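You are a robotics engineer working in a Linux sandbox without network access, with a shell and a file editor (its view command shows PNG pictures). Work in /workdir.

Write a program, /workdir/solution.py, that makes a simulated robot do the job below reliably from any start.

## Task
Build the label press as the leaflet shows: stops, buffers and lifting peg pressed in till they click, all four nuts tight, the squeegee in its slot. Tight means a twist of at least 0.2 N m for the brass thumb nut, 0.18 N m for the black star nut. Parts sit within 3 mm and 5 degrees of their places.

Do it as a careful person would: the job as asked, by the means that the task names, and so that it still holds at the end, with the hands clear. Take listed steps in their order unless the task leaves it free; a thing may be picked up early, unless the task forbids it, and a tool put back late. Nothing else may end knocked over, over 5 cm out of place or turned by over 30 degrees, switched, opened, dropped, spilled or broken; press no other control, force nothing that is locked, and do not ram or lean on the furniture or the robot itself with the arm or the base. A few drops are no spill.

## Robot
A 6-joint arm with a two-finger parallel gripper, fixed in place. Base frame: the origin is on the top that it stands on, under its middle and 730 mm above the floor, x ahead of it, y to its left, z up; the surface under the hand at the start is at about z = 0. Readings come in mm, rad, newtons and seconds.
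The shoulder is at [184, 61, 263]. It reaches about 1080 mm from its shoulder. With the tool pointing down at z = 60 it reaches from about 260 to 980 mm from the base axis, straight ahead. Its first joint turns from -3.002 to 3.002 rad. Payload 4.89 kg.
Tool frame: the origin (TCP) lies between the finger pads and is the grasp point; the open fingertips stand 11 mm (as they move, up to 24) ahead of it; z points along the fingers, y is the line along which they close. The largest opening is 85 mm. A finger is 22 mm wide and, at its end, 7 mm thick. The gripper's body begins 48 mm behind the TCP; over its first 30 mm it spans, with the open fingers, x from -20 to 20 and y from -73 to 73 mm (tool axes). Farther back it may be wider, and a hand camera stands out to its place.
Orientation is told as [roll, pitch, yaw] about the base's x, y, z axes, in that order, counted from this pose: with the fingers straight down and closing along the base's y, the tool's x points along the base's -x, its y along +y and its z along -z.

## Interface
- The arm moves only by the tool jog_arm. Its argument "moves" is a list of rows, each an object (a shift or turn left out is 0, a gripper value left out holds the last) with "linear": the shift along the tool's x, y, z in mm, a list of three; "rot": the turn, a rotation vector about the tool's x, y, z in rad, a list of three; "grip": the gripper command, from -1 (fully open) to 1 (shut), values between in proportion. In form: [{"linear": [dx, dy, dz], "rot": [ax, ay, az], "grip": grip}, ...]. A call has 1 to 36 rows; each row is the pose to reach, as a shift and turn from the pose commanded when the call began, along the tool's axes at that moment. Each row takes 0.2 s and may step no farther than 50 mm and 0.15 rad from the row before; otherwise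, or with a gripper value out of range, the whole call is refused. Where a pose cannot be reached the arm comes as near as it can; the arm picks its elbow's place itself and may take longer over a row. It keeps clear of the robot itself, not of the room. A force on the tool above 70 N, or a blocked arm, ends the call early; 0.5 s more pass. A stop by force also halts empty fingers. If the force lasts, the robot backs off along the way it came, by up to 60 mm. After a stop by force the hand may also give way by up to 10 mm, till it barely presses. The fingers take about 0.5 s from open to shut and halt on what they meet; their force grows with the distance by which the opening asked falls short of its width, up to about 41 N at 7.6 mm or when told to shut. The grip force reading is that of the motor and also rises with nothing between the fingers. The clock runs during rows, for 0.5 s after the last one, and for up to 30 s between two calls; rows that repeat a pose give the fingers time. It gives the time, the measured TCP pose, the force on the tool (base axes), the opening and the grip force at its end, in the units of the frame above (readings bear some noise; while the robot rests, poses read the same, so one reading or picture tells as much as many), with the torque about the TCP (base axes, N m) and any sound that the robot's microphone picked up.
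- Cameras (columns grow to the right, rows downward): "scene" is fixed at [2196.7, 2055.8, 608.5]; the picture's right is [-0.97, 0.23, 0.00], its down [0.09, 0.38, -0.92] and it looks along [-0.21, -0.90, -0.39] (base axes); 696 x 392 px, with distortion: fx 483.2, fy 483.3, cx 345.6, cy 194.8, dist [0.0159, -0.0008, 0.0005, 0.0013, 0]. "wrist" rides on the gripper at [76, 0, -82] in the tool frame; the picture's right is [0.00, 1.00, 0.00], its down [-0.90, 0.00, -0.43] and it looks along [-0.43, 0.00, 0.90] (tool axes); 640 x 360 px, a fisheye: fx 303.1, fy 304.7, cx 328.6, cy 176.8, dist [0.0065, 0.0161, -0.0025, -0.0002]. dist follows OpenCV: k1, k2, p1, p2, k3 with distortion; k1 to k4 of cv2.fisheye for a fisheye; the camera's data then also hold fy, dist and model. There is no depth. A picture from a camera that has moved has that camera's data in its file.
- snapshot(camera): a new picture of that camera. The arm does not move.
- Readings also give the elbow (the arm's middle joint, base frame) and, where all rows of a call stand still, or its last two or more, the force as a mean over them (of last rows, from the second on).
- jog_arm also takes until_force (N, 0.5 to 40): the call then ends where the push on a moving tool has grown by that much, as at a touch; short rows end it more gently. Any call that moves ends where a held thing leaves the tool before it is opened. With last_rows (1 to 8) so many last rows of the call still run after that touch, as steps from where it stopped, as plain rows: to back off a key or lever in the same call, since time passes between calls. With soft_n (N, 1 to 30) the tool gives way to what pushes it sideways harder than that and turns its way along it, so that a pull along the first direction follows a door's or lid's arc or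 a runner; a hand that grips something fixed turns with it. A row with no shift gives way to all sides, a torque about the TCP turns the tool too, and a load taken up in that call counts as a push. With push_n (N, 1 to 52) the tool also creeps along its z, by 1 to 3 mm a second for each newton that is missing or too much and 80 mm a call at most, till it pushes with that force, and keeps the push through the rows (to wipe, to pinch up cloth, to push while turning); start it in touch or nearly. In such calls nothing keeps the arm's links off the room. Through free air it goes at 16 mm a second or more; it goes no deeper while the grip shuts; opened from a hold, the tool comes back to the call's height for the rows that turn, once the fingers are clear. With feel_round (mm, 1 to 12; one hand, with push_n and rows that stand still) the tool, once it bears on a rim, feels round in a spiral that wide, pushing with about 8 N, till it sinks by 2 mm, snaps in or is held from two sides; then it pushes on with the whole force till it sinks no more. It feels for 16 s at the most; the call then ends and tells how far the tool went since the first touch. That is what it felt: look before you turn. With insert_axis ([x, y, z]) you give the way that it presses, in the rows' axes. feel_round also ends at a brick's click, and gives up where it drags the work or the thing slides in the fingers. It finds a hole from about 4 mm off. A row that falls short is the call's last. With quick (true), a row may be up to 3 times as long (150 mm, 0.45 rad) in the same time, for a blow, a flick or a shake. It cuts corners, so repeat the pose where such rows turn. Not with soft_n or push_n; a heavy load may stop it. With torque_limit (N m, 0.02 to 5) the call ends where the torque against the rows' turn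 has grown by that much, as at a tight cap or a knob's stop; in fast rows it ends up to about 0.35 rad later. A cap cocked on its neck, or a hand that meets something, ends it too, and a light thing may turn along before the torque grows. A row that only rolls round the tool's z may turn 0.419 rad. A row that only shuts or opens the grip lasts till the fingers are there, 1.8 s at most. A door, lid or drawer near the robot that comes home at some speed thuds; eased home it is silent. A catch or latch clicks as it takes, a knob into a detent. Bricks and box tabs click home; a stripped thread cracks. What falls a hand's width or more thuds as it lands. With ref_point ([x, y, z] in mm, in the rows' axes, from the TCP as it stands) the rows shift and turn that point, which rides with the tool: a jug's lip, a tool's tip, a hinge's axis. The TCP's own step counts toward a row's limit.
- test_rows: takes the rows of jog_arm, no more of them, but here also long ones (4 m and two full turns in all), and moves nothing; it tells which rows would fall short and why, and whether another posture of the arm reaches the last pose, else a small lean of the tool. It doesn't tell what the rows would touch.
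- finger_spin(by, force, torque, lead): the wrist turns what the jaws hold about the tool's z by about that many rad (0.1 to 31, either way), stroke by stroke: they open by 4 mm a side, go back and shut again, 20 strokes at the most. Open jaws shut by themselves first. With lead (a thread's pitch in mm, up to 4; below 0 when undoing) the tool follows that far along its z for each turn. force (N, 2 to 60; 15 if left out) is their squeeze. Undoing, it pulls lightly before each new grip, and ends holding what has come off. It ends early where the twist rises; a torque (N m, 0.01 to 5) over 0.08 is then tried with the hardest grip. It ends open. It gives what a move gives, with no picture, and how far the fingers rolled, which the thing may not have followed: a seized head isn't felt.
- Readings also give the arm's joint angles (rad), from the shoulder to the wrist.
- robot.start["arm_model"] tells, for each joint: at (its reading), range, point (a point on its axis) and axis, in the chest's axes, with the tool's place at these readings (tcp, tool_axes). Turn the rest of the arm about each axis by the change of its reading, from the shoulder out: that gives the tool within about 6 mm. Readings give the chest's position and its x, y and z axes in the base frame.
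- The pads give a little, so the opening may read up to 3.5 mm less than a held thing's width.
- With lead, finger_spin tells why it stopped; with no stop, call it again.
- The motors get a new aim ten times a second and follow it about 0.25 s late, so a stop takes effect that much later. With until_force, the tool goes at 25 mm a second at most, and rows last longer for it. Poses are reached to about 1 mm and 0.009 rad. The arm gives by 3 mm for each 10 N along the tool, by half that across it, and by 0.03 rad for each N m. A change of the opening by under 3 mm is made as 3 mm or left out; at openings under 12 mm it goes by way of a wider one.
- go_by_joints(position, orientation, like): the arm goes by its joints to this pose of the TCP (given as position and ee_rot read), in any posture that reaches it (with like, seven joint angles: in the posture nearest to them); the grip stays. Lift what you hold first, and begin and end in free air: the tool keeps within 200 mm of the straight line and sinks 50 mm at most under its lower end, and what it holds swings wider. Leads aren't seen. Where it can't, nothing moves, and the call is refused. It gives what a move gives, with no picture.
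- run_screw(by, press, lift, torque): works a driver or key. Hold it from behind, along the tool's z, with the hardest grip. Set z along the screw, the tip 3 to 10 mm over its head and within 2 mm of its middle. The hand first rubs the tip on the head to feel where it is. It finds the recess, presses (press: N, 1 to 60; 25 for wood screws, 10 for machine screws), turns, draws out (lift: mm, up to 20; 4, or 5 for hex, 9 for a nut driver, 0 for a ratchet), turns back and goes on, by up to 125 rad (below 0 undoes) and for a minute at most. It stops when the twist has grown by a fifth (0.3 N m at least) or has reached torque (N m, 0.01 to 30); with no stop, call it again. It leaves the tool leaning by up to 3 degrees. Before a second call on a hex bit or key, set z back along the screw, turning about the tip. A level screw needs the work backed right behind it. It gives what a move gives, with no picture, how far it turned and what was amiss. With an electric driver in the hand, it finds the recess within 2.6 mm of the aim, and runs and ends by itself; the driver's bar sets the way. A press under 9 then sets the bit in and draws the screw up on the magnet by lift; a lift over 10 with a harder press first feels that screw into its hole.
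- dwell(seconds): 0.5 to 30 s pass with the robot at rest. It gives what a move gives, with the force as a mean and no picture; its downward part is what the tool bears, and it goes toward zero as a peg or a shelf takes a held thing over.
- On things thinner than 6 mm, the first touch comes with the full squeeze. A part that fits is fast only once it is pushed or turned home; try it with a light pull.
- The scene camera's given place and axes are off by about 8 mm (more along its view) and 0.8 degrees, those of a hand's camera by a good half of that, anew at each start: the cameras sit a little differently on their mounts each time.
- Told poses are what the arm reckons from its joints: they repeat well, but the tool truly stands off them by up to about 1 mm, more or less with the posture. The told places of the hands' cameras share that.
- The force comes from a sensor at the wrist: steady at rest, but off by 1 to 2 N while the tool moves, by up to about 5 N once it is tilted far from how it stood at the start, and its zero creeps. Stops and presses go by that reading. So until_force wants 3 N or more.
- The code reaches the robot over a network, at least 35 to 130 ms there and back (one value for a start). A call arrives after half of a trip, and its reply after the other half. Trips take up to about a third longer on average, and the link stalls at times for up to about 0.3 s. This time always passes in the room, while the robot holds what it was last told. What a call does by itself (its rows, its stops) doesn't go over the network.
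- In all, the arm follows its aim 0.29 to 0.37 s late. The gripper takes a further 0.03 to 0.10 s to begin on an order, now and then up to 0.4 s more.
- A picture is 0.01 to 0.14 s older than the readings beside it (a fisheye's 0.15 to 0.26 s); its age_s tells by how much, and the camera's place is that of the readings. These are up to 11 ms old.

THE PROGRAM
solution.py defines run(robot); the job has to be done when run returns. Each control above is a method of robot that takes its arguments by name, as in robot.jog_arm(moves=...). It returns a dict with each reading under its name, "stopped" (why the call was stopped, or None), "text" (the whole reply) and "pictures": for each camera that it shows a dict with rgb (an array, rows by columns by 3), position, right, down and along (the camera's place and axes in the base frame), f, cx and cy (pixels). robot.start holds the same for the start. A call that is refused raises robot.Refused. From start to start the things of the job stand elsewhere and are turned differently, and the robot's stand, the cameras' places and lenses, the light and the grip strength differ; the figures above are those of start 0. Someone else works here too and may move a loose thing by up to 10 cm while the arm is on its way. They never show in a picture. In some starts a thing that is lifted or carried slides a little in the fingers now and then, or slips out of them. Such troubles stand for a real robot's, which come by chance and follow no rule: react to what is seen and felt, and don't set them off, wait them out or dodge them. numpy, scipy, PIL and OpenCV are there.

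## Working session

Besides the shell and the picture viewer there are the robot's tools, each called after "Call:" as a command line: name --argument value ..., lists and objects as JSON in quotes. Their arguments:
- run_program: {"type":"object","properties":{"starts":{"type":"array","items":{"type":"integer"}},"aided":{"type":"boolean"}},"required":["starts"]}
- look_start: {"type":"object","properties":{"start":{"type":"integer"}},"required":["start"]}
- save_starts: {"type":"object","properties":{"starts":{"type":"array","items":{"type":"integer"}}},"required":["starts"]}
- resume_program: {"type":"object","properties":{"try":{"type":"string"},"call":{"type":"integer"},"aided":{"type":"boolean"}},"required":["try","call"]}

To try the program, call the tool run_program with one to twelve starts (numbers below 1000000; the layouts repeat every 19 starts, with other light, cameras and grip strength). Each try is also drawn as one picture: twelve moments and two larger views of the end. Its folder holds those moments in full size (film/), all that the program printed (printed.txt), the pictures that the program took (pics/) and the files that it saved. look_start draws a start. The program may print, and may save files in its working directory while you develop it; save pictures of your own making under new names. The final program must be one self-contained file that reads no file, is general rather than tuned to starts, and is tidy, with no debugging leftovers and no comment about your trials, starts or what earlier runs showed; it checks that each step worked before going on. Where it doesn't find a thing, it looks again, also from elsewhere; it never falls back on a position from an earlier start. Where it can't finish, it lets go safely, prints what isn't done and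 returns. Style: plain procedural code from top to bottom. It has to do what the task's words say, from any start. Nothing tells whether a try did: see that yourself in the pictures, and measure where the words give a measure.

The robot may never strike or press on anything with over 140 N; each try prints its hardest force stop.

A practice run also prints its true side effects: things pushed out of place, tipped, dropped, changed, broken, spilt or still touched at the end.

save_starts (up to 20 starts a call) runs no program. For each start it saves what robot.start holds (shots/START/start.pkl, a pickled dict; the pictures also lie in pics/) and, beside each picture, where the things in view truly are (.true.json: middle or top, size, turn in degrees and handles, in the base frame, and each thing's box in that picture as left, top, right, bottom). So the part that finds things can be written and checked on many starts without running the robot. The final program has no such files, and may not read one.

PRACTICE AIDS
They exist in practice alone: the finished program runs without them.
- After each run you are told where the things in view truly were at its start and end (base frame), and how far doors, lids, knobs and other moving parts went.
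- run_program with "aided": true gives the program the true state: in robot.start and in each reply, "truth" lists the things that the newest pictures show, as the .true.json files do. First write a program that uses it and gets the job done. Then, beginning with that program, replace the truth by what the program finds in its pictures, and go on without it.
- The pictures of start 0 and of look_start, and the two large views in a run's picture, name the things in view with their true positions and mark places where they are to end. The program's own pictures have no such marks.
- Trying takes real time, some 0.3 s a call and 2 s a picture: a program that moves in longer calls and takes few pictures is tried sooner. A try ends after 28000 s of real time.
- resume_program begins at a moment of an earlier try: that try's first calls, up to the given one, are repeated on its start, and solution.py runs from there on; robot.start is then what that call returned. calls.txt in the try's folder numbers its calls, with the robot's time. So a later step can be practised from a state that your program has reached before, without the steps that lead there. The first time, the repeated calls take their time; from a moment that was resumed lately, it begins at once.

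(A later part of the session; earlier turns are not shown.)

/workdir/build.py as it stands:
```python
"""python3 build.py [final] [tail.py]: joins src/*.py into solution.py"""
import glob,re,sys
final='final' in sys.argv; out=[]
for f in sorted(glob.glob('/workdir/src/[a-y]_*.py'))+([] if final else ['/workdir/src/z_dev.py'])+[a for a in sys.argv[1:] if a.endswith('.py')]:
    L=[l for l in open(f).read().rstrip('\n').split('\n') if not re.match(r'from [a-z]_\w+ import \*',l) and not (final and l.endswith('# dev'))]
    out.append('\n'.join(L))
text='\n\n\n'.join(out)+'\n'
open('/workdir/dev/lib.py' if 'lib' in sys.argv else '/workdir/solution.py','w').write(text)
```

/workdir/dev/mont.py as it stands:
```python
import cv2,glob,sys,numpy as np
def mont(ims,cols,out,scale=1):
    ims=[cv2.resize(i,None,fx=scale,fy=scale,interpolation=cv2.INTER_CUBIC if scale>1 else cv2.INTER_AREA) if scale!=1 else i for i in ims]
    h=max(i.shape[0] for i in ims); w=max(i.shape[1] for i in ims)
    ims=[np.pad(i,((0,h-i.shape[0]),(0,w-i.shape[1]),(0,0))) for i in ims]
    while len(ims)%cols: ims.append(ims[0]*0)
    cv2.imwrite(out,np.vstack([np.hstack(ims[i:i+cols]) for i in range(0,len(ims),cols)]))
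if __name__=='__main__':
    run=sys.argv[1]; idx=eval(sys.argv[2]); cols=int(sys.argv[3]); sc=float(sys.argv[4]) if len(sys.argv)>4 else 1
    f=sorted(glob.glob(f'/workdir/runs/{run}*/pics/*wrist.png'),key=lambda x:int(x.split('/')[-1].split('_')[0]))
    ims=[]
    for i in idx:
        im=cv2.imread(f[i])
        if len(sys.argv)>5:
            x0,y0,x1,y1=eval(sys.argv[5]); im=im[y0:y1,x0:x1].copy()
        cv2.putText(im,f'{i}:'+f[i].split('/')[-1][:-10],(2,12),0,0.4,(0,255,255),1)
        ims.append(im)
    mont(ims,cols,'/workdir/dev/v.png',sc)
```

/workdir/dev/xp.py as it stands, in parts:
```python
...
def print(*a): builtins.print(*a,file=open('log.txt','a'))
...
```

View /workdir/runs/059_start200/film.png

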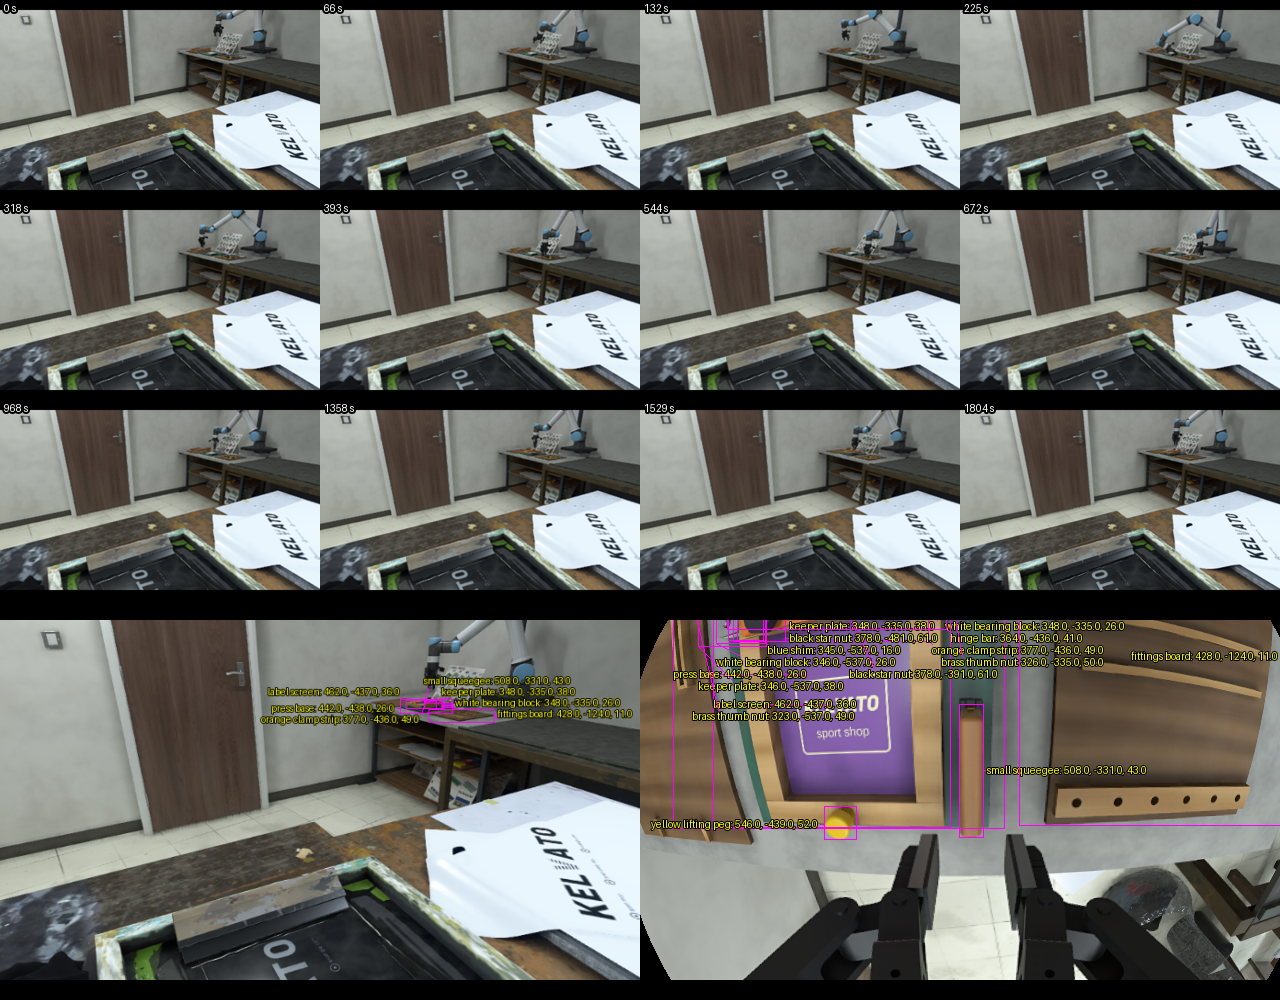

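```bash
cd /workdir; cat dev/pics.py; cat > dev/seat.py <<'E'
"""contact sheet: the wrist picture taken right after the second thumb nut was spun, for each run given"""
import sys,glob,re,cv2,numpy as np
out=[]
for run in sys.argv[1:]:
    calls=[l.split() for l in open(f'/workdir/runs/{run}/calls.txt')]
    names=[c[3] for c in calls]
    pics=sorted(glob.glob(f'/workdir/runs/{run}/pics/*wrist.png'),key=lambda x:int(x.split('/')[-1].split('_')[0]))
    spins=[i for i,n in enumerate(names) if n=='finger_spin']
    groups=[i for k,i in enumerate(spins) if k+1==len(spins) or spins[k+1]!=i+1]
    n=names[:groups[0]].count('snapshot')
    print(run,len(pics),names.count('snapshot'),groups,n)
    first=len(pics)-names.count('snapshot')
    # the picture with most red
    best=None
    for p in pics[first+n-14:first+n+6]:
        im=cv2.imread(p); b,g,r=[im[...,i].astype(int) for i in range(3)]
        m=((r>1.9*g)&(r>1.9*b)&(r>70)).astype(np.uint8)
        k,_,st,_=cv2.connectedComponentsWithStats(m)
        green=((g>1.25*r)&(g>0.9*b)).sum()
        sc=min((st[1:,4]>25).sum(),3)*1e6+green
        if best is None or sc>best[0]: best=(sc,im,p)
    im=cv2.resize(best[1],None,fx=0.75,fy=0.75,interpolation=cv2.INTER_AREA)
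    cv2.putText(im,run[4:]+' '+best[2].split('/')[-1][:3],(5,18),0,0.55,(0,255,255),2); out.append(im)
while len(out)%3: out.append(0*out[0])
cv2.imwrite('/workdir/dev/v.png',np.vstack([np.hstack(out[i:i+3]) for i in range(0,len(out),3)]))
E
python3 dev/seat.py 059_start20{0,1,2,3,4,5}
```

```text
import cv2,glob,sys
sys.path.insert(0,'/workdir/dev')
from mont import mont
# pics.py "[(run,p),...]" cols scale [crop]
ims=[]
for run,p in eval(sys.argv[1]):
    f=sorted(glob.glob(f'/workdir/runs/{run}*/pics/*wrist.png'),key=lambda x:int(x.split('/')[-1].split('_')[0]))
    im=cv2.imread(f[p])
    if len(sys.argv)>4: x0,y0,x1,y1=eval(sys.argv[4]); im=im[y0:y1,x0:x1].copy()
    im=cv2.resize(im,None,fx=float(sys.argv[3]),fy=float(sys.argv[3]),interpolation=cv2.INTER_CUBIC)
    cv2.putText(im,f'{run} {p}',(2,12),0,0.4,(0,255,255),1); ims.append(im)
mont(ims,int(sys.argv[2]),'/workdir/dev/v.png')
059_start200 132 131 [457, 481, 570, 593] 90
059_start201 104 103 [335, 363, 439, 462] 66
059_start202 116 115 [463, 487, 553, 576] 85
059_start203 108 107 [418, 442, 495, 518] 79
059_start204 102 101 [366, 390, 459, 482] 70
059_start205 95 94 [337, 361, 415, 438] 66
```

View /workdir/dev/v.png

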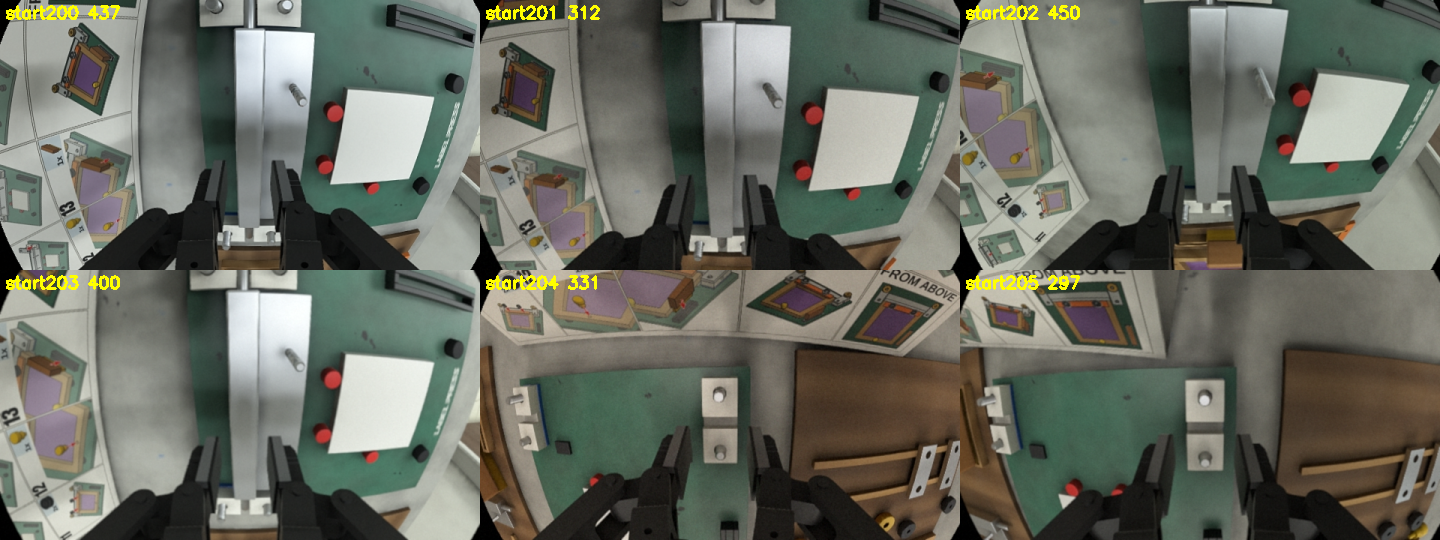

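```bash
cd /workdir; cat > dev/seat.py <<'E'
"""contact sheet: of the wrist pictures shortly before the first nut is spun, the one that shows the peg holes best"""
import sys,glob,json,cv2,numpy as np
out=[]
for run in sys.argv[1:]:
    names=[l.split()[3] for l in open(f'/workdir/runs/{run}/calls.txt')]
    spin=names.index('finger_spin')
    pics=sorted(glob.glob(f'/workdir/runs/{run}/pics/*wrist.png'),key=lambda x:int(x.split('/')[-1].split('_')[0]))
    n=names[:spin].count('snapshot')+1
    best=None
    for p in pics[n-19:n+8]:
        im=cv2.imread(p); b,g,r=[im[...,i].astype(int) for i in range(3)]
        m=((r>2.6*g)&(r>2.6*b)&(r>60)).astype(np.uint8)
        k,_,st,_=cv2.connectedComponentsWithStats(m)
        sc=min((st[1:,4]>25).sum(),3)*1e6+min(m.sum(),1500)
        if best is None or sc>best[0]: best=(sc,im,p)
    im=cv2.resize(best[1],None,fx=0.66,fy=0.66,interpolation=cv2.INTER_AREA)
    cv2.putText(im,run[4:]+' '+best[2].split('/')[-1][:3],(5,18),0,0.55,(0,255,255),2); out.append(im)
c=min(3,len(out))
while len(out)%c: out.append(0*out[0])
cv2.imwrite('/workdir/dev/v.png',np.vstack([np.hstack(out[i:i+c]) for i in range(0,len(out),c)]))
E
python3 dev/seat.py 059_start20{4,5}; cp dev/v.png dev/v2.png
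python3 - <<'E'
import glob,cv2,numpy as np
run='059_start200'
pics=sorted(glob.glob(f'/workdir/runs/{run}/pics/*wrist.png'),key=lambda x:int(x.split('/')[-1].split('_')[0]))
print([p.split('/')[-1].split('_')[0] for p in pics])
ims=[]
for p in pics[26:56]:
    im=cv2.resize(cv2.imread(p),None,fx=0.4,fy=0.4,interpolation=cv2.INTER_AREA); cv2.putText(im,p.split('/')[-1][:3],(3,14),0,0.5,(0,255,255),1); ims.append(im)
cv2.imwrite('/workdir/dev/v.png',np.vstack([np.hstack(ims[i:i+6]) for i in range(0,30,6)]))
E
```

```text
['000', '003', '006', '008', '011', '014', '016', '019', '021', '024', '026', '029', '032', '034', '036', '039', '041', '043', '046', '049', '051', '053', '055', '058', '060', '062', '064', '069', '081', '087', '095', '100', '106', '114', '119', '137', '148', '152', '154', '156', '158', '163', '171', '176', '181', '189', '194', '211', '222', '228', '232', '234', '236', '238', '243', '250', '256', '275', '282', '287', '306', '317', '322', '330', '335', '354', '361', '366', '372', '379', '384', '389', '397', '402', '407', '415', '420', '424', '431', '437', '442', '449', '453', '458', '463', '470', '475', '480', '487', '492', '495', '503', '507', '515', '519', '522', '530', '534', '544', '546', '548', '550', '552', '554', '556', '558', '561', '563', '567', '574', '578', '583', '587', '593', '598', '602', '609', '613', '616', '624', '628', '634', '638', '641', '649', '653', '660', '674', '677', '684', '688', '693']
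```

View /workdir/dev/v2.png

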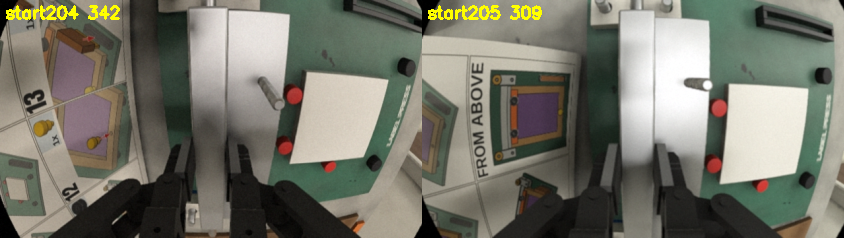

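View /workdir/dev/v.png

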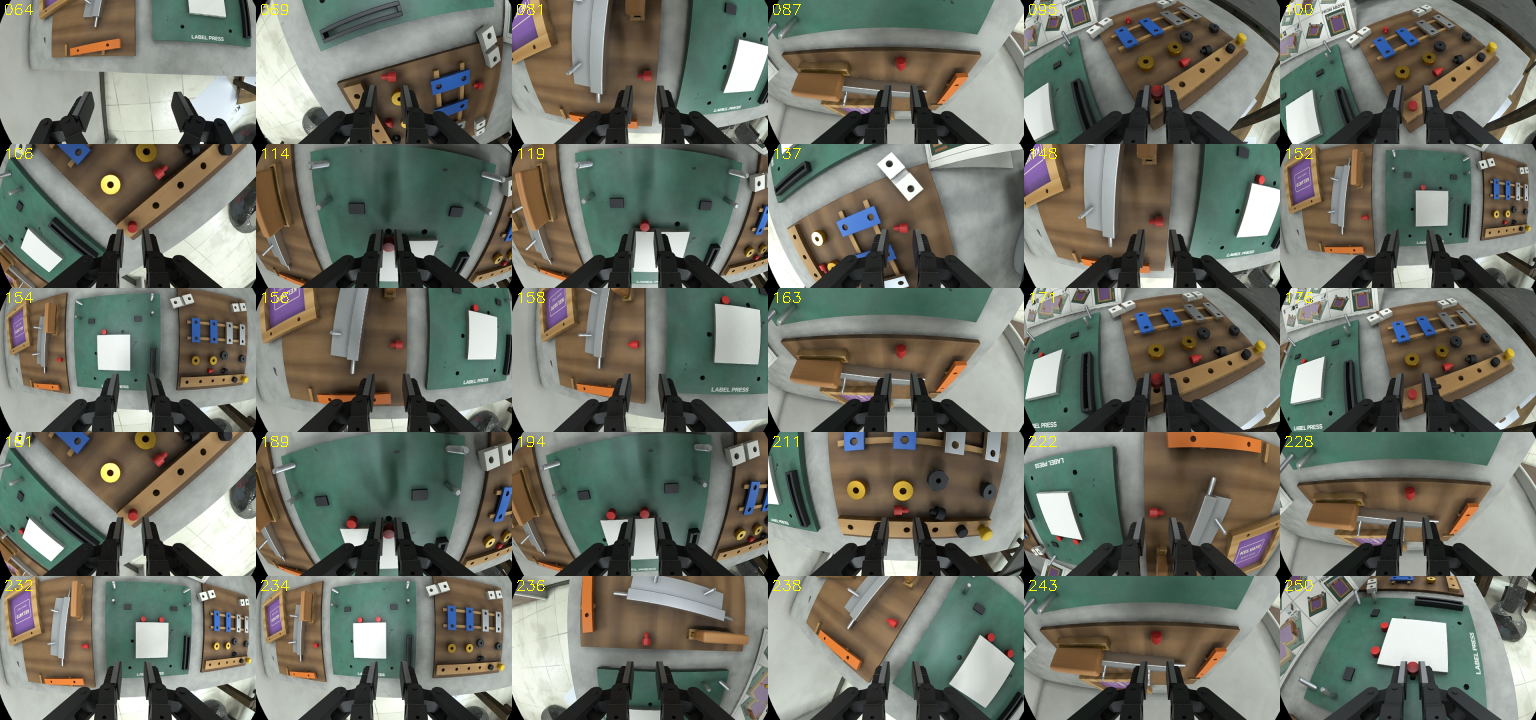

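```bash
cd /workdir; cat > dev/seq.py <<'E'
import sys,glob,cv2,numpy as np
run,a,b=sys.argv[1],int(sys.argv[2]),int(sys.argv[3]); s=float(sys.argv[4]) if len(sys.argv)>4 else 0.4; c=int(sys.argv[5]) if len(sys.argv)>5 else 5
num=lambda x:int(x.split('/')[-1].split('_')[0])
pics=[p for p in sorted(glob.glob(f'/workdir/runs/{run}/pics/*wrist.png'),key=num) if a<=num(p)<=b]
ims=[]
for p in pics:
    im=cv2.resize(cv2.imread(p),None,fx=s,fy=s,interpolation=cv2.INTER_AREA); cv2.putText(im,str(num(p)),(3,14),0,0.5,(0,255,255),1); ims.append(im)
while len(ims)%c: ims.append(0*ims[0])
cv2.imwrite('/workdir/dev/v.png',np.vstack([np.hstack(ims[i:i+c]) for i in range(0,len(ims),c)]))
E
python3 dev/seq.py 059_start200 522 587 0.45 5; sed -n 482,530p runs/059_start200/calls.txt | tr '\n' ';'
```

```text
482 1206.3 s finger_spin;483 1207.6 s jog_arm;484 1209.4 s jog_arm;485 1209.5 s snapshot;486 1214.2 s jog_arm;487 1217.3 s jog_arm;488 1218.9 s jog_arm;489 1219.0 s snapshot;490 1220.8 s jog_arm;491 1223.6 s jog_arm;492 1225.0 s jog_arm;493 1226.5 s jog_arm;494 1227.1 s jog_arm;495 1228.5 s jog_arm;496 1230.2 s jog_arm;497 1235.9 s jog_arm;498 1235.9 s snapshot;499 1237.9 s jog_arm;500 1238.0 s snapshot;501 1242.1 s jog_arm;502 1242.2 s snapshot;503 1244.3 s jog_arm;504 1244.4 s snapshot;505 1247.2 s jog_arm;506 1247.2 s snapshot;507 1250.2 s jog_arm;508 1250.3 s snapshot;509 1252.5 s jog_arm;510 1252.5 s snapshot;511 1260.0 s jog_arm;512 1260.1 s snapshot;513 1268.2 s jog_arm;514 1270.7 s jog_arm;515 1270.8 s snapshot;516 1273.0 s jog_arm;517 1273.0 s snapshot;518 1275.2 s jog_arm;519 1282.0 s jog_arm;520 1283.5 s jog_arm;521 1283.6 s snapshot;522 1285.5 s jog_arm;523 1288.2 s jog_arm;524 1289.6 s jog_arm;525 1291.2 s jog_arm;526 1296.8 s jog_arm;527 1296.8 s snapshot;528 1298.8 s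 jog_arm;529 1300.3 s jog_arm;530 1301.7 s jog_arm;
```

View /workdir/dev/v.png

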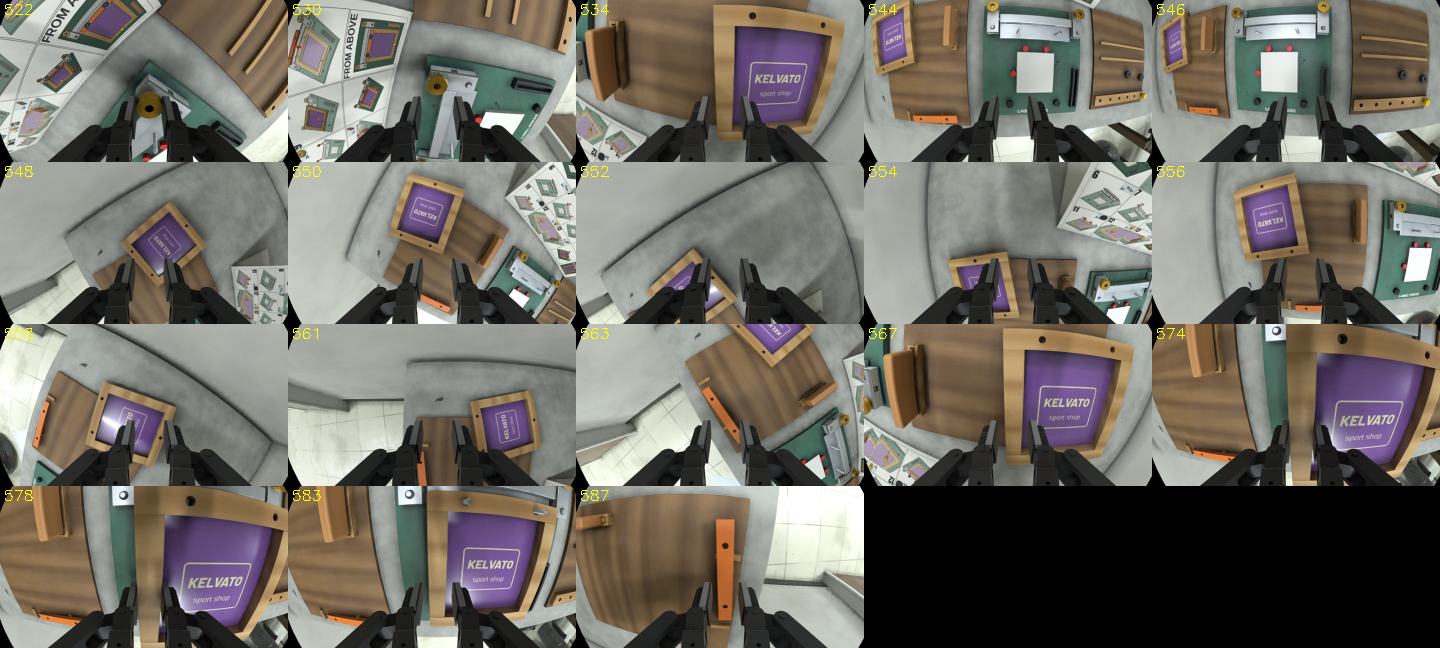

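Call:
run_program --starts '[206,207,208,209,210,211]'

```text
start 206: the program ran to its end; ended at 1598 s after 589 calls; force stops 0; side effects: none; picture: runs/060_start206/film.png
truly, at the start (base frame, mm): press base middle [442.0, -439.0, 26.0], turned 90.0 degrees; blue shim middle [417.0, -229.0, 19.0], turned 90.0 degrees; white bearing block middle [313.0, -264.0, 16.0], turned -113.0 degrees; keeper plate middle [417.0, -109.0, 21.0], turned 90.0 degrees; blue shim middle [417.0, -169.0, 19.0], turned 90.0 degrees; white bearing block middle [343.0, -28.0, 16.0], turned -15.0 degrees; keeper plate middle [417.0, -49.0, 21.0], turned 90.0 degrees; hinge bar middle [524.0, -739.0, 31.0], turned 90.0 degrees; label screen middle [325.0, -782.0, 18.0], turned 97.0 degrees; orange clamp strip middle [609.0, -599.0, 12.0], turned 87.0 degrees; small squeegee middle [362.0, -634.0, 38.0], turned 90.0 degrees; red lay stop middle [493.0, -156.0, 16.0], turned -85.0 degrees; red lay stop middle [402.0, -12.0, 16.0], turned -78.0 degrees; red lay stop middle [525.0, -195.0, 16.0], turned 109.0 degrees; black buffer middle [562.0, -117.0, 23.0], turned 90.0 degrees; black buffer middle [533.0, -73.0, 18.0], turned 143.0 degrees
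truly, at the end (base frame, mm): press base middle [442.0, -438.0, 26.0], turned 90.0 degrees; blue shim middle [346.0, -538.0, 16.0], turned 90.0 degrees; white bearing block middle [347.0, -336.0, 26.0], turned -90.0 degrees; keeper plate middle [347.0, -337.0, 37.0], turned 91.0 degrees; blue shim middle [348.0, -336.0, 16.0], turned 90.0 degrees; white bearing block middle [346.0, -539.0, 26.0], turned -90.0 degrees; keeper plate middle [347.0, -539.0, 37.0], turned 90.0 degrees; hinge bar middle [364.0, -438.0, 41.0], turned 90.0 degrees; label screen middle [461.0, -438.0, 36.0], turned 90.0 degrees; orange clamp strip middle [377.0, -438.0, 49.0], turned 90.0 degrees; small squeegee middle [507.0, -331.0, 43.0], turned 90.0 degrees; brass thumb nut middle [324.0, -538.0, 49.0], turned -8.0 degrees; brass thumb nut middle [325.0, -336.0, 49.0], turned -107.0 degrees; black star nut middle [377.0, -393.0, 61.0], turned 58.0 degrees; black star nut middle [377.0, -483.0, 61.0], turned 35.0 degrees; yellow lifting peg middle [545.0, -438.0, 52.0], turned 145.0 degrees
truly, parts that move: white proof box left lid wing turns from 90 (shut) to 0 (open) degrees: 0 at the start, 0 to 0 on the way, 0 at the end; white proof box left back ear turns from 90 (shut) to 0 (open) degrees: 0 at the start, 0 to 0 on the way, 0 at the end; white proof box left side turns from 90 (shut) to 0 (open) degrees: 0 at the start, 0 to 0 on the way, 0 at the end
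stop: the stop is not where it was put
thumb nut: the hand was stopped as it rose
The press is built.

start 207: the program ran to its end; ended at 1615 s after 574 calls; force stops 0; side effects: none; picture: runs/060_start207/film.png
truly, at the start (base frame, mm): press base middle [391.0, -389.0, 26.0], turned 90.0 degrees; blue shim middle [361.0, -181.0, 20.0], turned 93.0 degrees; white bearing block middle [274.0, -215.0, 16.0], turned 114.0 degrees; keeper plate middle [356.0, -61.0, 21.0], turned 93.0 degrees; blue shim middle [359.0, -121.0, 20.0], turned 93.0 degrees; white bearing block middle [268.0, -40.0, 16.0], turned -177.0 degrees; keeper plate middle [354.0, -1.0, 21.0], turned 93.0 degrees; hinge bar middle [474.0, -688.0, 31.0], turned 90.0 degrees; label screen middle [306.0, -813.0, 18.0], turned -23.0 degrees; orange clamp strip middle [573.0, -586.0, 10.0], turned -91.0 degrees; small squeegee middle [373.0, -630.0, 38.0], turned -135.0 degrees; red lay stop middle [506.0, -150.0, 22.0], turned -14.0 degrees; red lay stop middle [474.0, -72.0, 16.0], turned -91.0 degrees; red lay stop middle [503.0, -107.0, 22.0], turned 93.0 degrees; black buffer middle [502.0, -62.0, 23.0], turned 93.0 degrees; black buffer middle [500.0, -18.0, 23.0], turned 93.0 degrees
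truly, at the end (base frame, mm): press base middle [391.0, -386.0, 26.0], turned 89.0 degrees; white bearing block middle [297.0, -283.0, 26.0], turned 89.0 degrees; keeper plate middle [298.0, -284.0, 38.0], turned 90.0 degrees; blue shim middle [298.0, -284.0, 17.0], turned 89.0 degrees; white bearing block middle [294.0, -486.0, 26.0], turned 89.0 degrees; keeper plate middle [294.0, -485.0, 38.0], turned 89.0 degrees; hinge bar middle [313.0, -384.0, 41.0], turned 89.0 degrees; label screen middle [410.0, -386.0, 36.0], turned 89.0 degrees; orange clamp strip middle [326.0, -385.0, 49.0], turned -90.0 degrees; small squeegee middle [457.0, -280.0, 43.0], turned -91.0 degrees; brass thumb nut middle [275.0, -283.0, 50.0], turned 65.0 degrees; black star nut middle [326.0, -429.0, 61.0], turned -110.0 degrees; black star nut middle [327.0, -339.0, 61.0], turned 87.0 degrees; yellow lifting peg middle [494.0, -387.0, 52.0], turned 58.0 degrees; press leaflet middle [129.0, -387.0, 133.0], turned 88.0 degrees; fittings board middle [383.0, -90.0, 11.0], turned 93.0 degrees
strip: there is no free way
strip: the strip is not where it was put
The press is built.

start 208: the program ran to its end; ended at 1528 s after 521 calls; force stops 0; side effects: none; picture: runs/060_start208/film.png
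truly, at the start (base frame, mm): press base middle [442.0, -339.0, 26.0], turned 90.0 degrees; blue shim middle [417.0, -129.0, 20.0], turned 90.0 degrees; white bearing block middle [317.0, -64.0, 16.0], turned -5.0 degrees; keeper plate middle [417.0, -9.0, 21.0], turned 90.0 degrees; blue shim middle [417.0, -69.0, 20.0], turned 90.0 degrees; white bearing block middle [330.0, 16.0, 16.0], turned 180.0 degrees; keeper plate middle [417.0, 51.0, 21.0], turned 90.0 degrees; hinge bar middle [529.0, -669.0, 31.0], turned 87.0 degrees; label screen middle [354.0, -728.0, 18.0], turned -116.0 degrees; orange clamp strip middle [596.0, -672.0, 21.0], turned 87.0 degrees; small squeegee middle [371.0, -557.0, 38.0], turned 87.0 degrees; red lay stop middle [524.0, -155.0, 16.0], turned -3.0 degrees; red lay stop middle [562.0, -105.0, 22.0], turned 90.0 degrees; red lay stop middle [562.0, -61.0, 22.0], turned 90.0 degrees; black buffer middle [562.0, -17.0, 23.0], turned 90.0 degrees; black buffer middle [562.0, 27.0, 23.0], turned 90.0 degrees
truly, at the end (base frame, mm): press base middle [441.0, -338.0, 26.0], turned 89.0 degrees; blue shim middle [345.0, -437.0, 17.0], turned 89.0 degrees; white bearing block middle [346.0, -438.0, 26.0], turned 90.0 degrees; keeper plate middle [347.0, -236.0, 38.0], turned 89.0 degrees; blue shim middle [348.0, -236.0, 17.0], turned 89.0 degrees; white bearing block middle [348.0, -236.0, 26.0], turned 89.0 degrees; keeper plate middle [346.0, -438.0, 38.0], turned 89.0 degrees; hinge bar middle [364.0, -337.0, 41.0], turned 90.0 degrees; label screen middle [462.0, -337.0, 36.0], turned 90.0 degrees; orange clamp strip middle [378.0, -337.0, 49.0], turned 90.0 degrees; small squeegee middle [508.0, -232.0, 43.0], turned 89.0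 degrees; brass thumb nut middle [326.0, -235.0, 50.0], turned 70.0 degrees; brass thumb nut middle [323.0, -437.0, 50.0], turned 61.0 degrees; black star nut middle [377.0, -382.0, 61.0], turned 47.0 degrees; black star nut middle [378.0, -292.0, 61.0], turned 82.0 degrees; yellow lifting peg middle [546.0, -338.0, 52.0], turned -1.0 degrees
truly, parts that move: white proof box left lid wing turns from 90 (shut) to 0 (open) degrees: 0 at the start, 0 to 0 on the way, 0 at the end
block: the fingers did not get down beside the block
The press is built.

start 209: the program ran to its end; ended at 1712 s after 627 calls; force stops 0; side effects: none; picture: runs/060_start209/film.png
truly, at the start (base frame, mm): press base middle [441.0, -339.0, 26.0], turned 90.0 degrees; blue shim middle [416.0, -129.0, 20.0], turned 90.0 degrees; white bearing block middle [319.0, -79.0, 16.0], turned 77.0 degrees; keeper plate middle [416.0, -9.0, 21.0], turned 90.0 degrees; blue shim middle [416.0, -69.0, 20.0], turned 90.0 degrees; white bearing block middle [329.0, 16.0, 16.0], turned -180.0 degrees; keeper plate middle [416.0, 51.0, 21.0], turned 90.0 degrees; hinge bar middle [522.0, -627.0, 31.0], turned 93.0 degrees; label screen middle [316.0, -693.0, 18.0], turned 129.0 degrees; orange clamp strip middle [631.0, -597.0, 4.0], turned 95.0 degrees; small squeegee middle [354.0, -532.0, 38.0], turned 93.0 degrees; red lay stop middle [333.0, 71.0, 16.0], turned 12.0 degrees; red lay stop middle [456.0, -167.0, 16.0], turned 20.0 degrees; red lay stop middle [530.0, -59.0, 16.0], turned -65.0 degrees; black buffer middle [561.0, -17.0, 23.0], turned 90.0 degrees; black buffer middle [536.0, -122.0, 18.0], turned 165.0 degrees
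truly, at the end (base frame, mm): press base middle [441.0, -337.0, 26.0], turned 89.0 degrees; blue shim middle [345.0, -438.0, 16.0], turned 89.0 degrees; white bearing block middle [346.0, -236.0, 26.0], turned 89.0 degrees; keeper plate middle [346.0, -236.0, 38.0], turned 90.0 degrees; blue shim middle [346.0, -236.0, 16.0], turned 89.0 degrees; white bearing block middle [344.0, -438.0, 26.0], turned 89.0 degrees; keeper plate middle [345.0, -437.0, 38.0], turned 89.0 degrees; hinge bar middle [363.0, -337.0, 41.0], turned 90.0 degrees; label screen middle [460.0, -338.0, 36.0], turned 90.0 degrees; orange clamp strip middle [376.0, -337.0, 49.0], turned 90.0 degrees; small squeegee middle [506.0, -231.0, 43.0], turned 89.0 degrees; brass thumb nut middle [323.0, -437.0, 50.0], turned 44.0 degrees; brass thumb nut middle [324.0, -235.0, 50.0], turned -110.0 degrees; black star nut middle [376.0, -382.0, 61.0], turned -140.0 degrees; black star nut middle [377.0, -292.0, 61.0], turned 41.0 degrees; yellow lifting peg middle [544.0, -338.0, 52.0], turned -11.0 degrees
truly, parts that move: white proof box left side turns from 90 (shut) to 0 (open) degrees: 0 at the start, 0 to 0 on the way, 0 at the end; white proof box left lid wing turns from 90 (shut) to 0 (open) degrees: 0 at the start, 0 to 0 on the way, 0 at the end; white proof box front wall turns from 90 (shut) to 0 (open) degrees: -0 at the start, -0 to -0 on the way, -0 at the end; white proof box lid flap turns from 90 (shut) to 0 (open) degrees: 0 at the start, 0 to 0 on the way, 0 at the end
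stop: the stop did not click
The press is built.

start 210: the program ran to its end; ended at 1673 s after 612 calls; force stops 1, the hardest at 70 N; side effects: none; picture: runs/060_start210/film.png
truly, at the start (base frame, mm): press base middle [442.0, -389.0, 26.0], turned 90.0 degrees; blue shim middle [417.0, -179.0, 19.0], turned 90.0 degrees; white bearing block middle [329.0, -111.0, 16.0], turned 56.0 degrees; keeper plate middle [417.0, -59.0, 21.0], turned 90.0 degrees; blue shim middle [417.0, -119.0, 19.0], turned 90.0 degrees; white bearing block middle [330.0, -34.0, 16.0], turned -180.0 degrees; keeper plate middle [417.0, 1.0, 21.0], turned 90.0 degrees; hinge bar middle [508.0, -688.0, 31.0], turned 95.0 degrees; label screen middle [338.0, -797.0, 18.0], turned 44.0 degrees; orange clamp strip middle [603.0, -678.0, 14.0], turned 87.0 degrees; small squeegee middle [337.0, -598.0, 38.0], turned 95.0 degrees; red lay stop middle [468.0, -215.0, 16.0], turned -79.0 degrees; red lay stop middle [322.0, -187.0, 16.0], turned 82.0 degrees; black buffer middle [562.0, -67.0, 23.0], turned 90.0 degrees; black buffer middle [532.0, -12.0, 18.0], turned -172.0 degrees; brass thumb nut middle [500.0, -179.0, 17.0], turned 90.0 degrees
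truly, at the end (base frame, mm): press base middle [442.0, -387.0, 26.0], turned 89.0 degrees; blue shim middle [345.0, -487.0, 16.0], turned 89.0 degrees; white bearing block middle [348.0, -285.0, 26.0], turned 90.0 degrees; keeper plate middle [346.0, -486.0, 37.0], turned 89.0 degrees; white bearing block middle [346.0, -487.0, 26.0], turned -91.0 degrees; keeper plate middle [348.0, -285.0, 37.0], turned 89.0 degrees; hinge bar middle [365.0, -386.0, 41.0], turned 89.0 degrees; label screen middle [462.0, -386.0, 36.0], turned 90.0 degrees; orange clamp strip middle [378.0, -386.0, 49.0], turned 89.0 degrees; small squeegee middle [508.0, -281.0, 43.0], turned 89.0 degrees; brass thumb nut middle [327.0, -284.0, 49.0], turned 67.0 degrees; black star nut middle [379.0, -341.0, 61.0], turned 49.0 degrees; black star nut middle [378.0, -431.0, 61.0], turned 44.0 degrees; yellow lifting peg middle [546.0, -387.0, 53.0], turned -25.0 degrees; press leaflet middle [125.0, -469.0, 133.0], turned 81.0 degrees; fittings board middle [442.0, -89.0, 10.0], turned 90.0 degrees
truly, parts that move: white proof box left lid wing turns from 90 (shut) to 0 (open) degrees: 0 at the start, 0 to 0 on the way, 0 at the end; white proof box left side turns from 90 (shut) to 0 (open) degrees: 0 at the start, 0 to 0 on the way, 0 at the end; white proof box lid flap turns from 90 (shut) to 0 (open) degrees: 0 at the start, 0 to 0 on the way, 0 at the end
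stop: the stop did not click
keeper: the hand was stopped on its way
The press is built.

start 211: the program ran to its end; ended at 838 s after 386 calls; force stops 0; side effects: none; picture: runs/060_start211/film.png
truly, at the start (base frame, mm): press base middle [466.0, -426.0, 26.0], turned -91.0 degrees; blue shim middle [416.0, -229.0, 20.0], turned 90.0 degrees; white bearing block middle [329.0, -194.0, 16.0], turned -180.0 degrees; keeper plate middle [416.0, -109.0, 21.0], turned 90.0 degrees; blue shim middle [416.0, -169.0, 20.0], turned 90.0 degrees; white bearing block middle [323.0, -107.0, 16.0], turned -67.0 degrees; keeper plate middle [416.0, -49.0, 21.0], turned 90.0 degrees; hinge bar middle [523.0, -728.0, 31.0], turned 91.0 degrees; label screen middle [346.0, -859.0, 18.0], turned -41.0 degrees; orange clamp strip middle [590.0, -727.0, 21.0], turned 91.0 degrees; small squeegee middle [387.0, -699.0, 38.0], turned -102.0 degrees; red lay stop middle [398.0, -264.0, 16.0], turned 172.0 degrees; red lay stop middle [530.0, -101.0, 16.0], turned 47.0 degrees; red lay stop middle [342.0, -247.0, 16.0], turned -163.0 degrees; black buffer middle [562.0, -160.0, 23.0], turned -65.0 degrees; black buffer middle [490.0, -108.0, 18.0], turned 70.0 degrees
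truly, at the end (base frame, mm): press base middle [466.0, -426.0, 26.0], turned -91.0 degrees; blue shim middle [435.0, -253.0, 20.0], turned 90.0 degrees; white bearing block middle [348.0, -218.0, 16.0], turned -180.0 degrees; keeper plate middle [435.0, -133.0, 21.0], turned 90.0 degrees; blue shim middle [435.0, -193.0, 20.0], turned 90.0 degrees; white bearing block middle [342.0, -131.0, 16.0], turned -67.0 degrees; keeper plate middle [435.0, -73.0, 21.0], turned 90.0 degrees; hinge bar middle [523.0, -728.0, 31.0], turned 91.0 degrees; label screen middle [346.0, -859.0, 18.0], turned -41.0 degrees; orange clamp strip middle [590.0, -727.0, 21.0], turned 91.0 degrees; small squeegee middle [387.0, -699.0, 38.0], turned -102.0 degrees; red lay stop middle [512.0, -227.0, 16.0], turned -26.0 degrees; red lay stop middle [494.0, -451.0, 15.0], turned -80.0 degrees; red lay stop middle [495.0, -401.0, 15.0], turned -35.0 degrees; black buffer middle [581.0, -185.0, 23.0], turned -65.0 degrees; black buffer middle [501.0, -130.0, 18.0], turned 158.0 degrees
stop: the hand was stopped on its way
stop: the stop is not where it was
Not done: stop, buffer, buffer, shim, shim, block, block, hinge bar, keeper, keeper, thumb nut, thumb nut, screen, strip, star nut, star nut, lifting peg, squeegee
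```

```bash
cd /workdir; ls runs/060_start211/pics | grep wrist.png | cut -d_ -f1 | sort -n | tr '\n' ' '; python3 dev/seq.py 060_start211 60 260 0.4 6
```

```text
000 004 006 009 011 014 016 019 021 024 026 029 032 034 036 039 041 043 046 049 051 053 056 058 060 063 065 070 082 088 096 101 106 124 134 136 138 140 145 157 162 166 169 171 173 175 177 179 182 184 186 191 199 204 224 234 246 248 259 261 272 274 285 287 298 300 311 313 324 326 337 339 349 351 362 364 375 377 387 389 400 402 413 415 425 427 
```

View /workdir/dev/v.png

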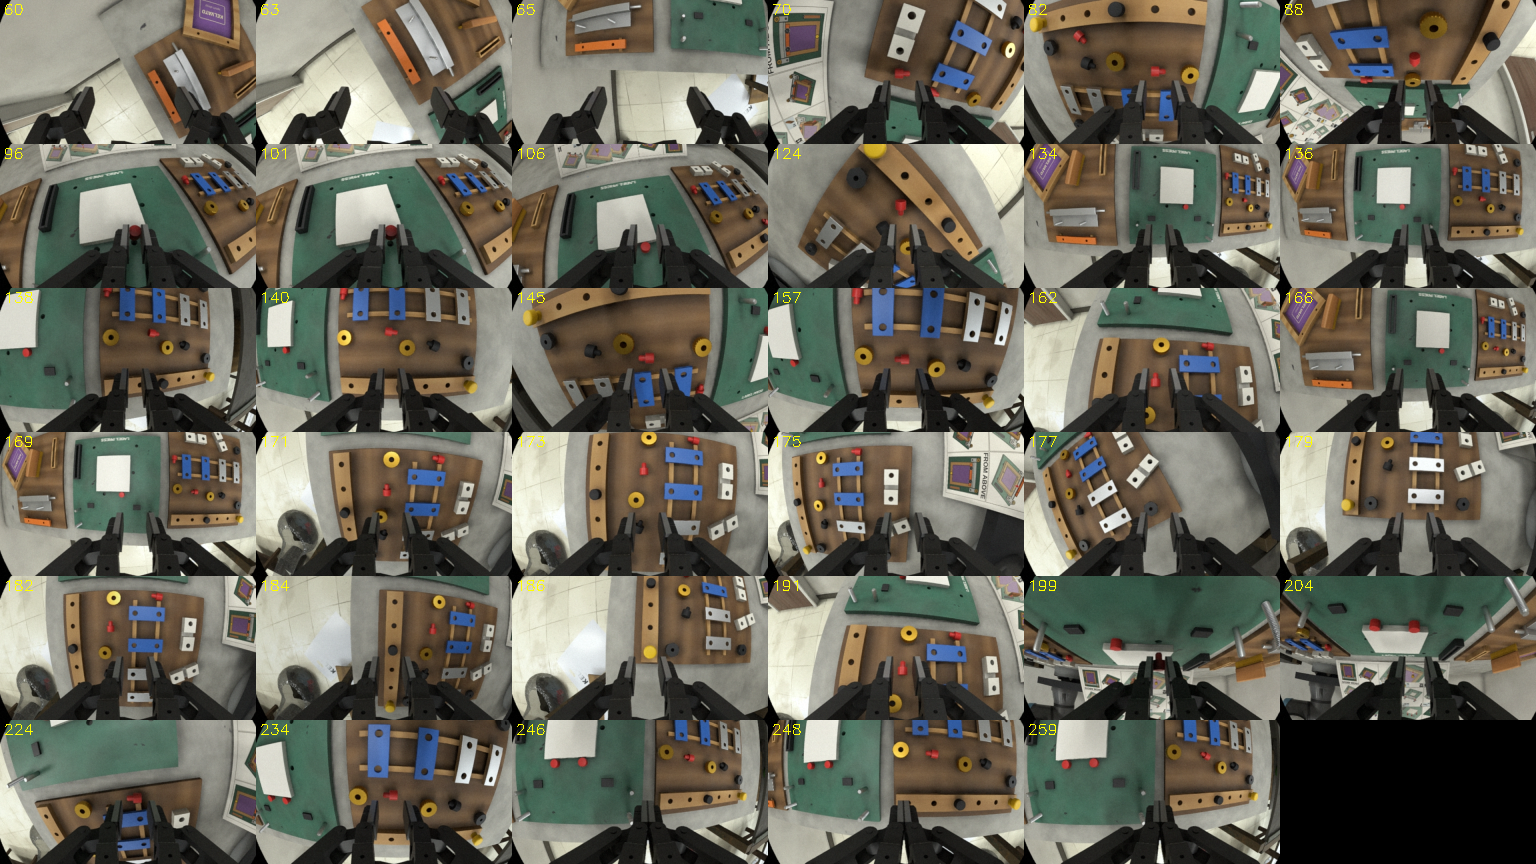

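```bash
cd /workdir; python3 build.py; cat src/z_dev.py; cat dev/mkexp.py; python3 dev/seq.py 060_start211 246 427 0.3 8
```

```text
import builtins, pickle, time
np.set_printoptions(precision=2, suppress=True, linewidth=200)
T0 = time.time()
def note(*a):
    a = [round(float(x), 2) if isinstance(x, (float, np.floating)) else x for x in a]
    builtins.print(f"[{time.time()-T0:4.0f}s c{state.get('calls',0)} p{state.get('pics',0)}]", *a, file=open('log.txt', 'a') if 'robot' in state else None)
def describe(t):
    T = t['pose']
    return f"{t['kind']} {middle(t).round(1)} yaw {np.degrees(yaw_of(T)):.0f} tilt {np.degrees(np.arccos(np.clip(T[2,2],-1,1))):.0f} score {t['score']:.2f} sh {t.get('share',0):.2f}"
def slim(V): return [dict({k: v[k] for k in ('told', 'tool', 'fingers', 'lens')}, rgb=v['rgb'].astype(np.uint8)) for v in V]
def fat(V): return [dict(v, rgb=v['rgb'].astype(np.float32)) for v in V]
def save(step):
    pickle.dump({k: state[k] for k in ('things', 'mount_error', 'white', 'table', 'calls', 'pics')}, open(f'state_{step}.pkl', 'wb'))
import sys,pickle,subprocess
run,body=sys.argv[1],open(sys.argv[2]).read()
data=open(f'/workdir/runs/{run}/state_18.pkl','rb').read()
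open('/workdir/dev/tail.py','w').write(f'DATA = {data!r}\n'+body)
subprocess.run('cd /workdir; python3 build.py dev/tail.py',shell=True)
```

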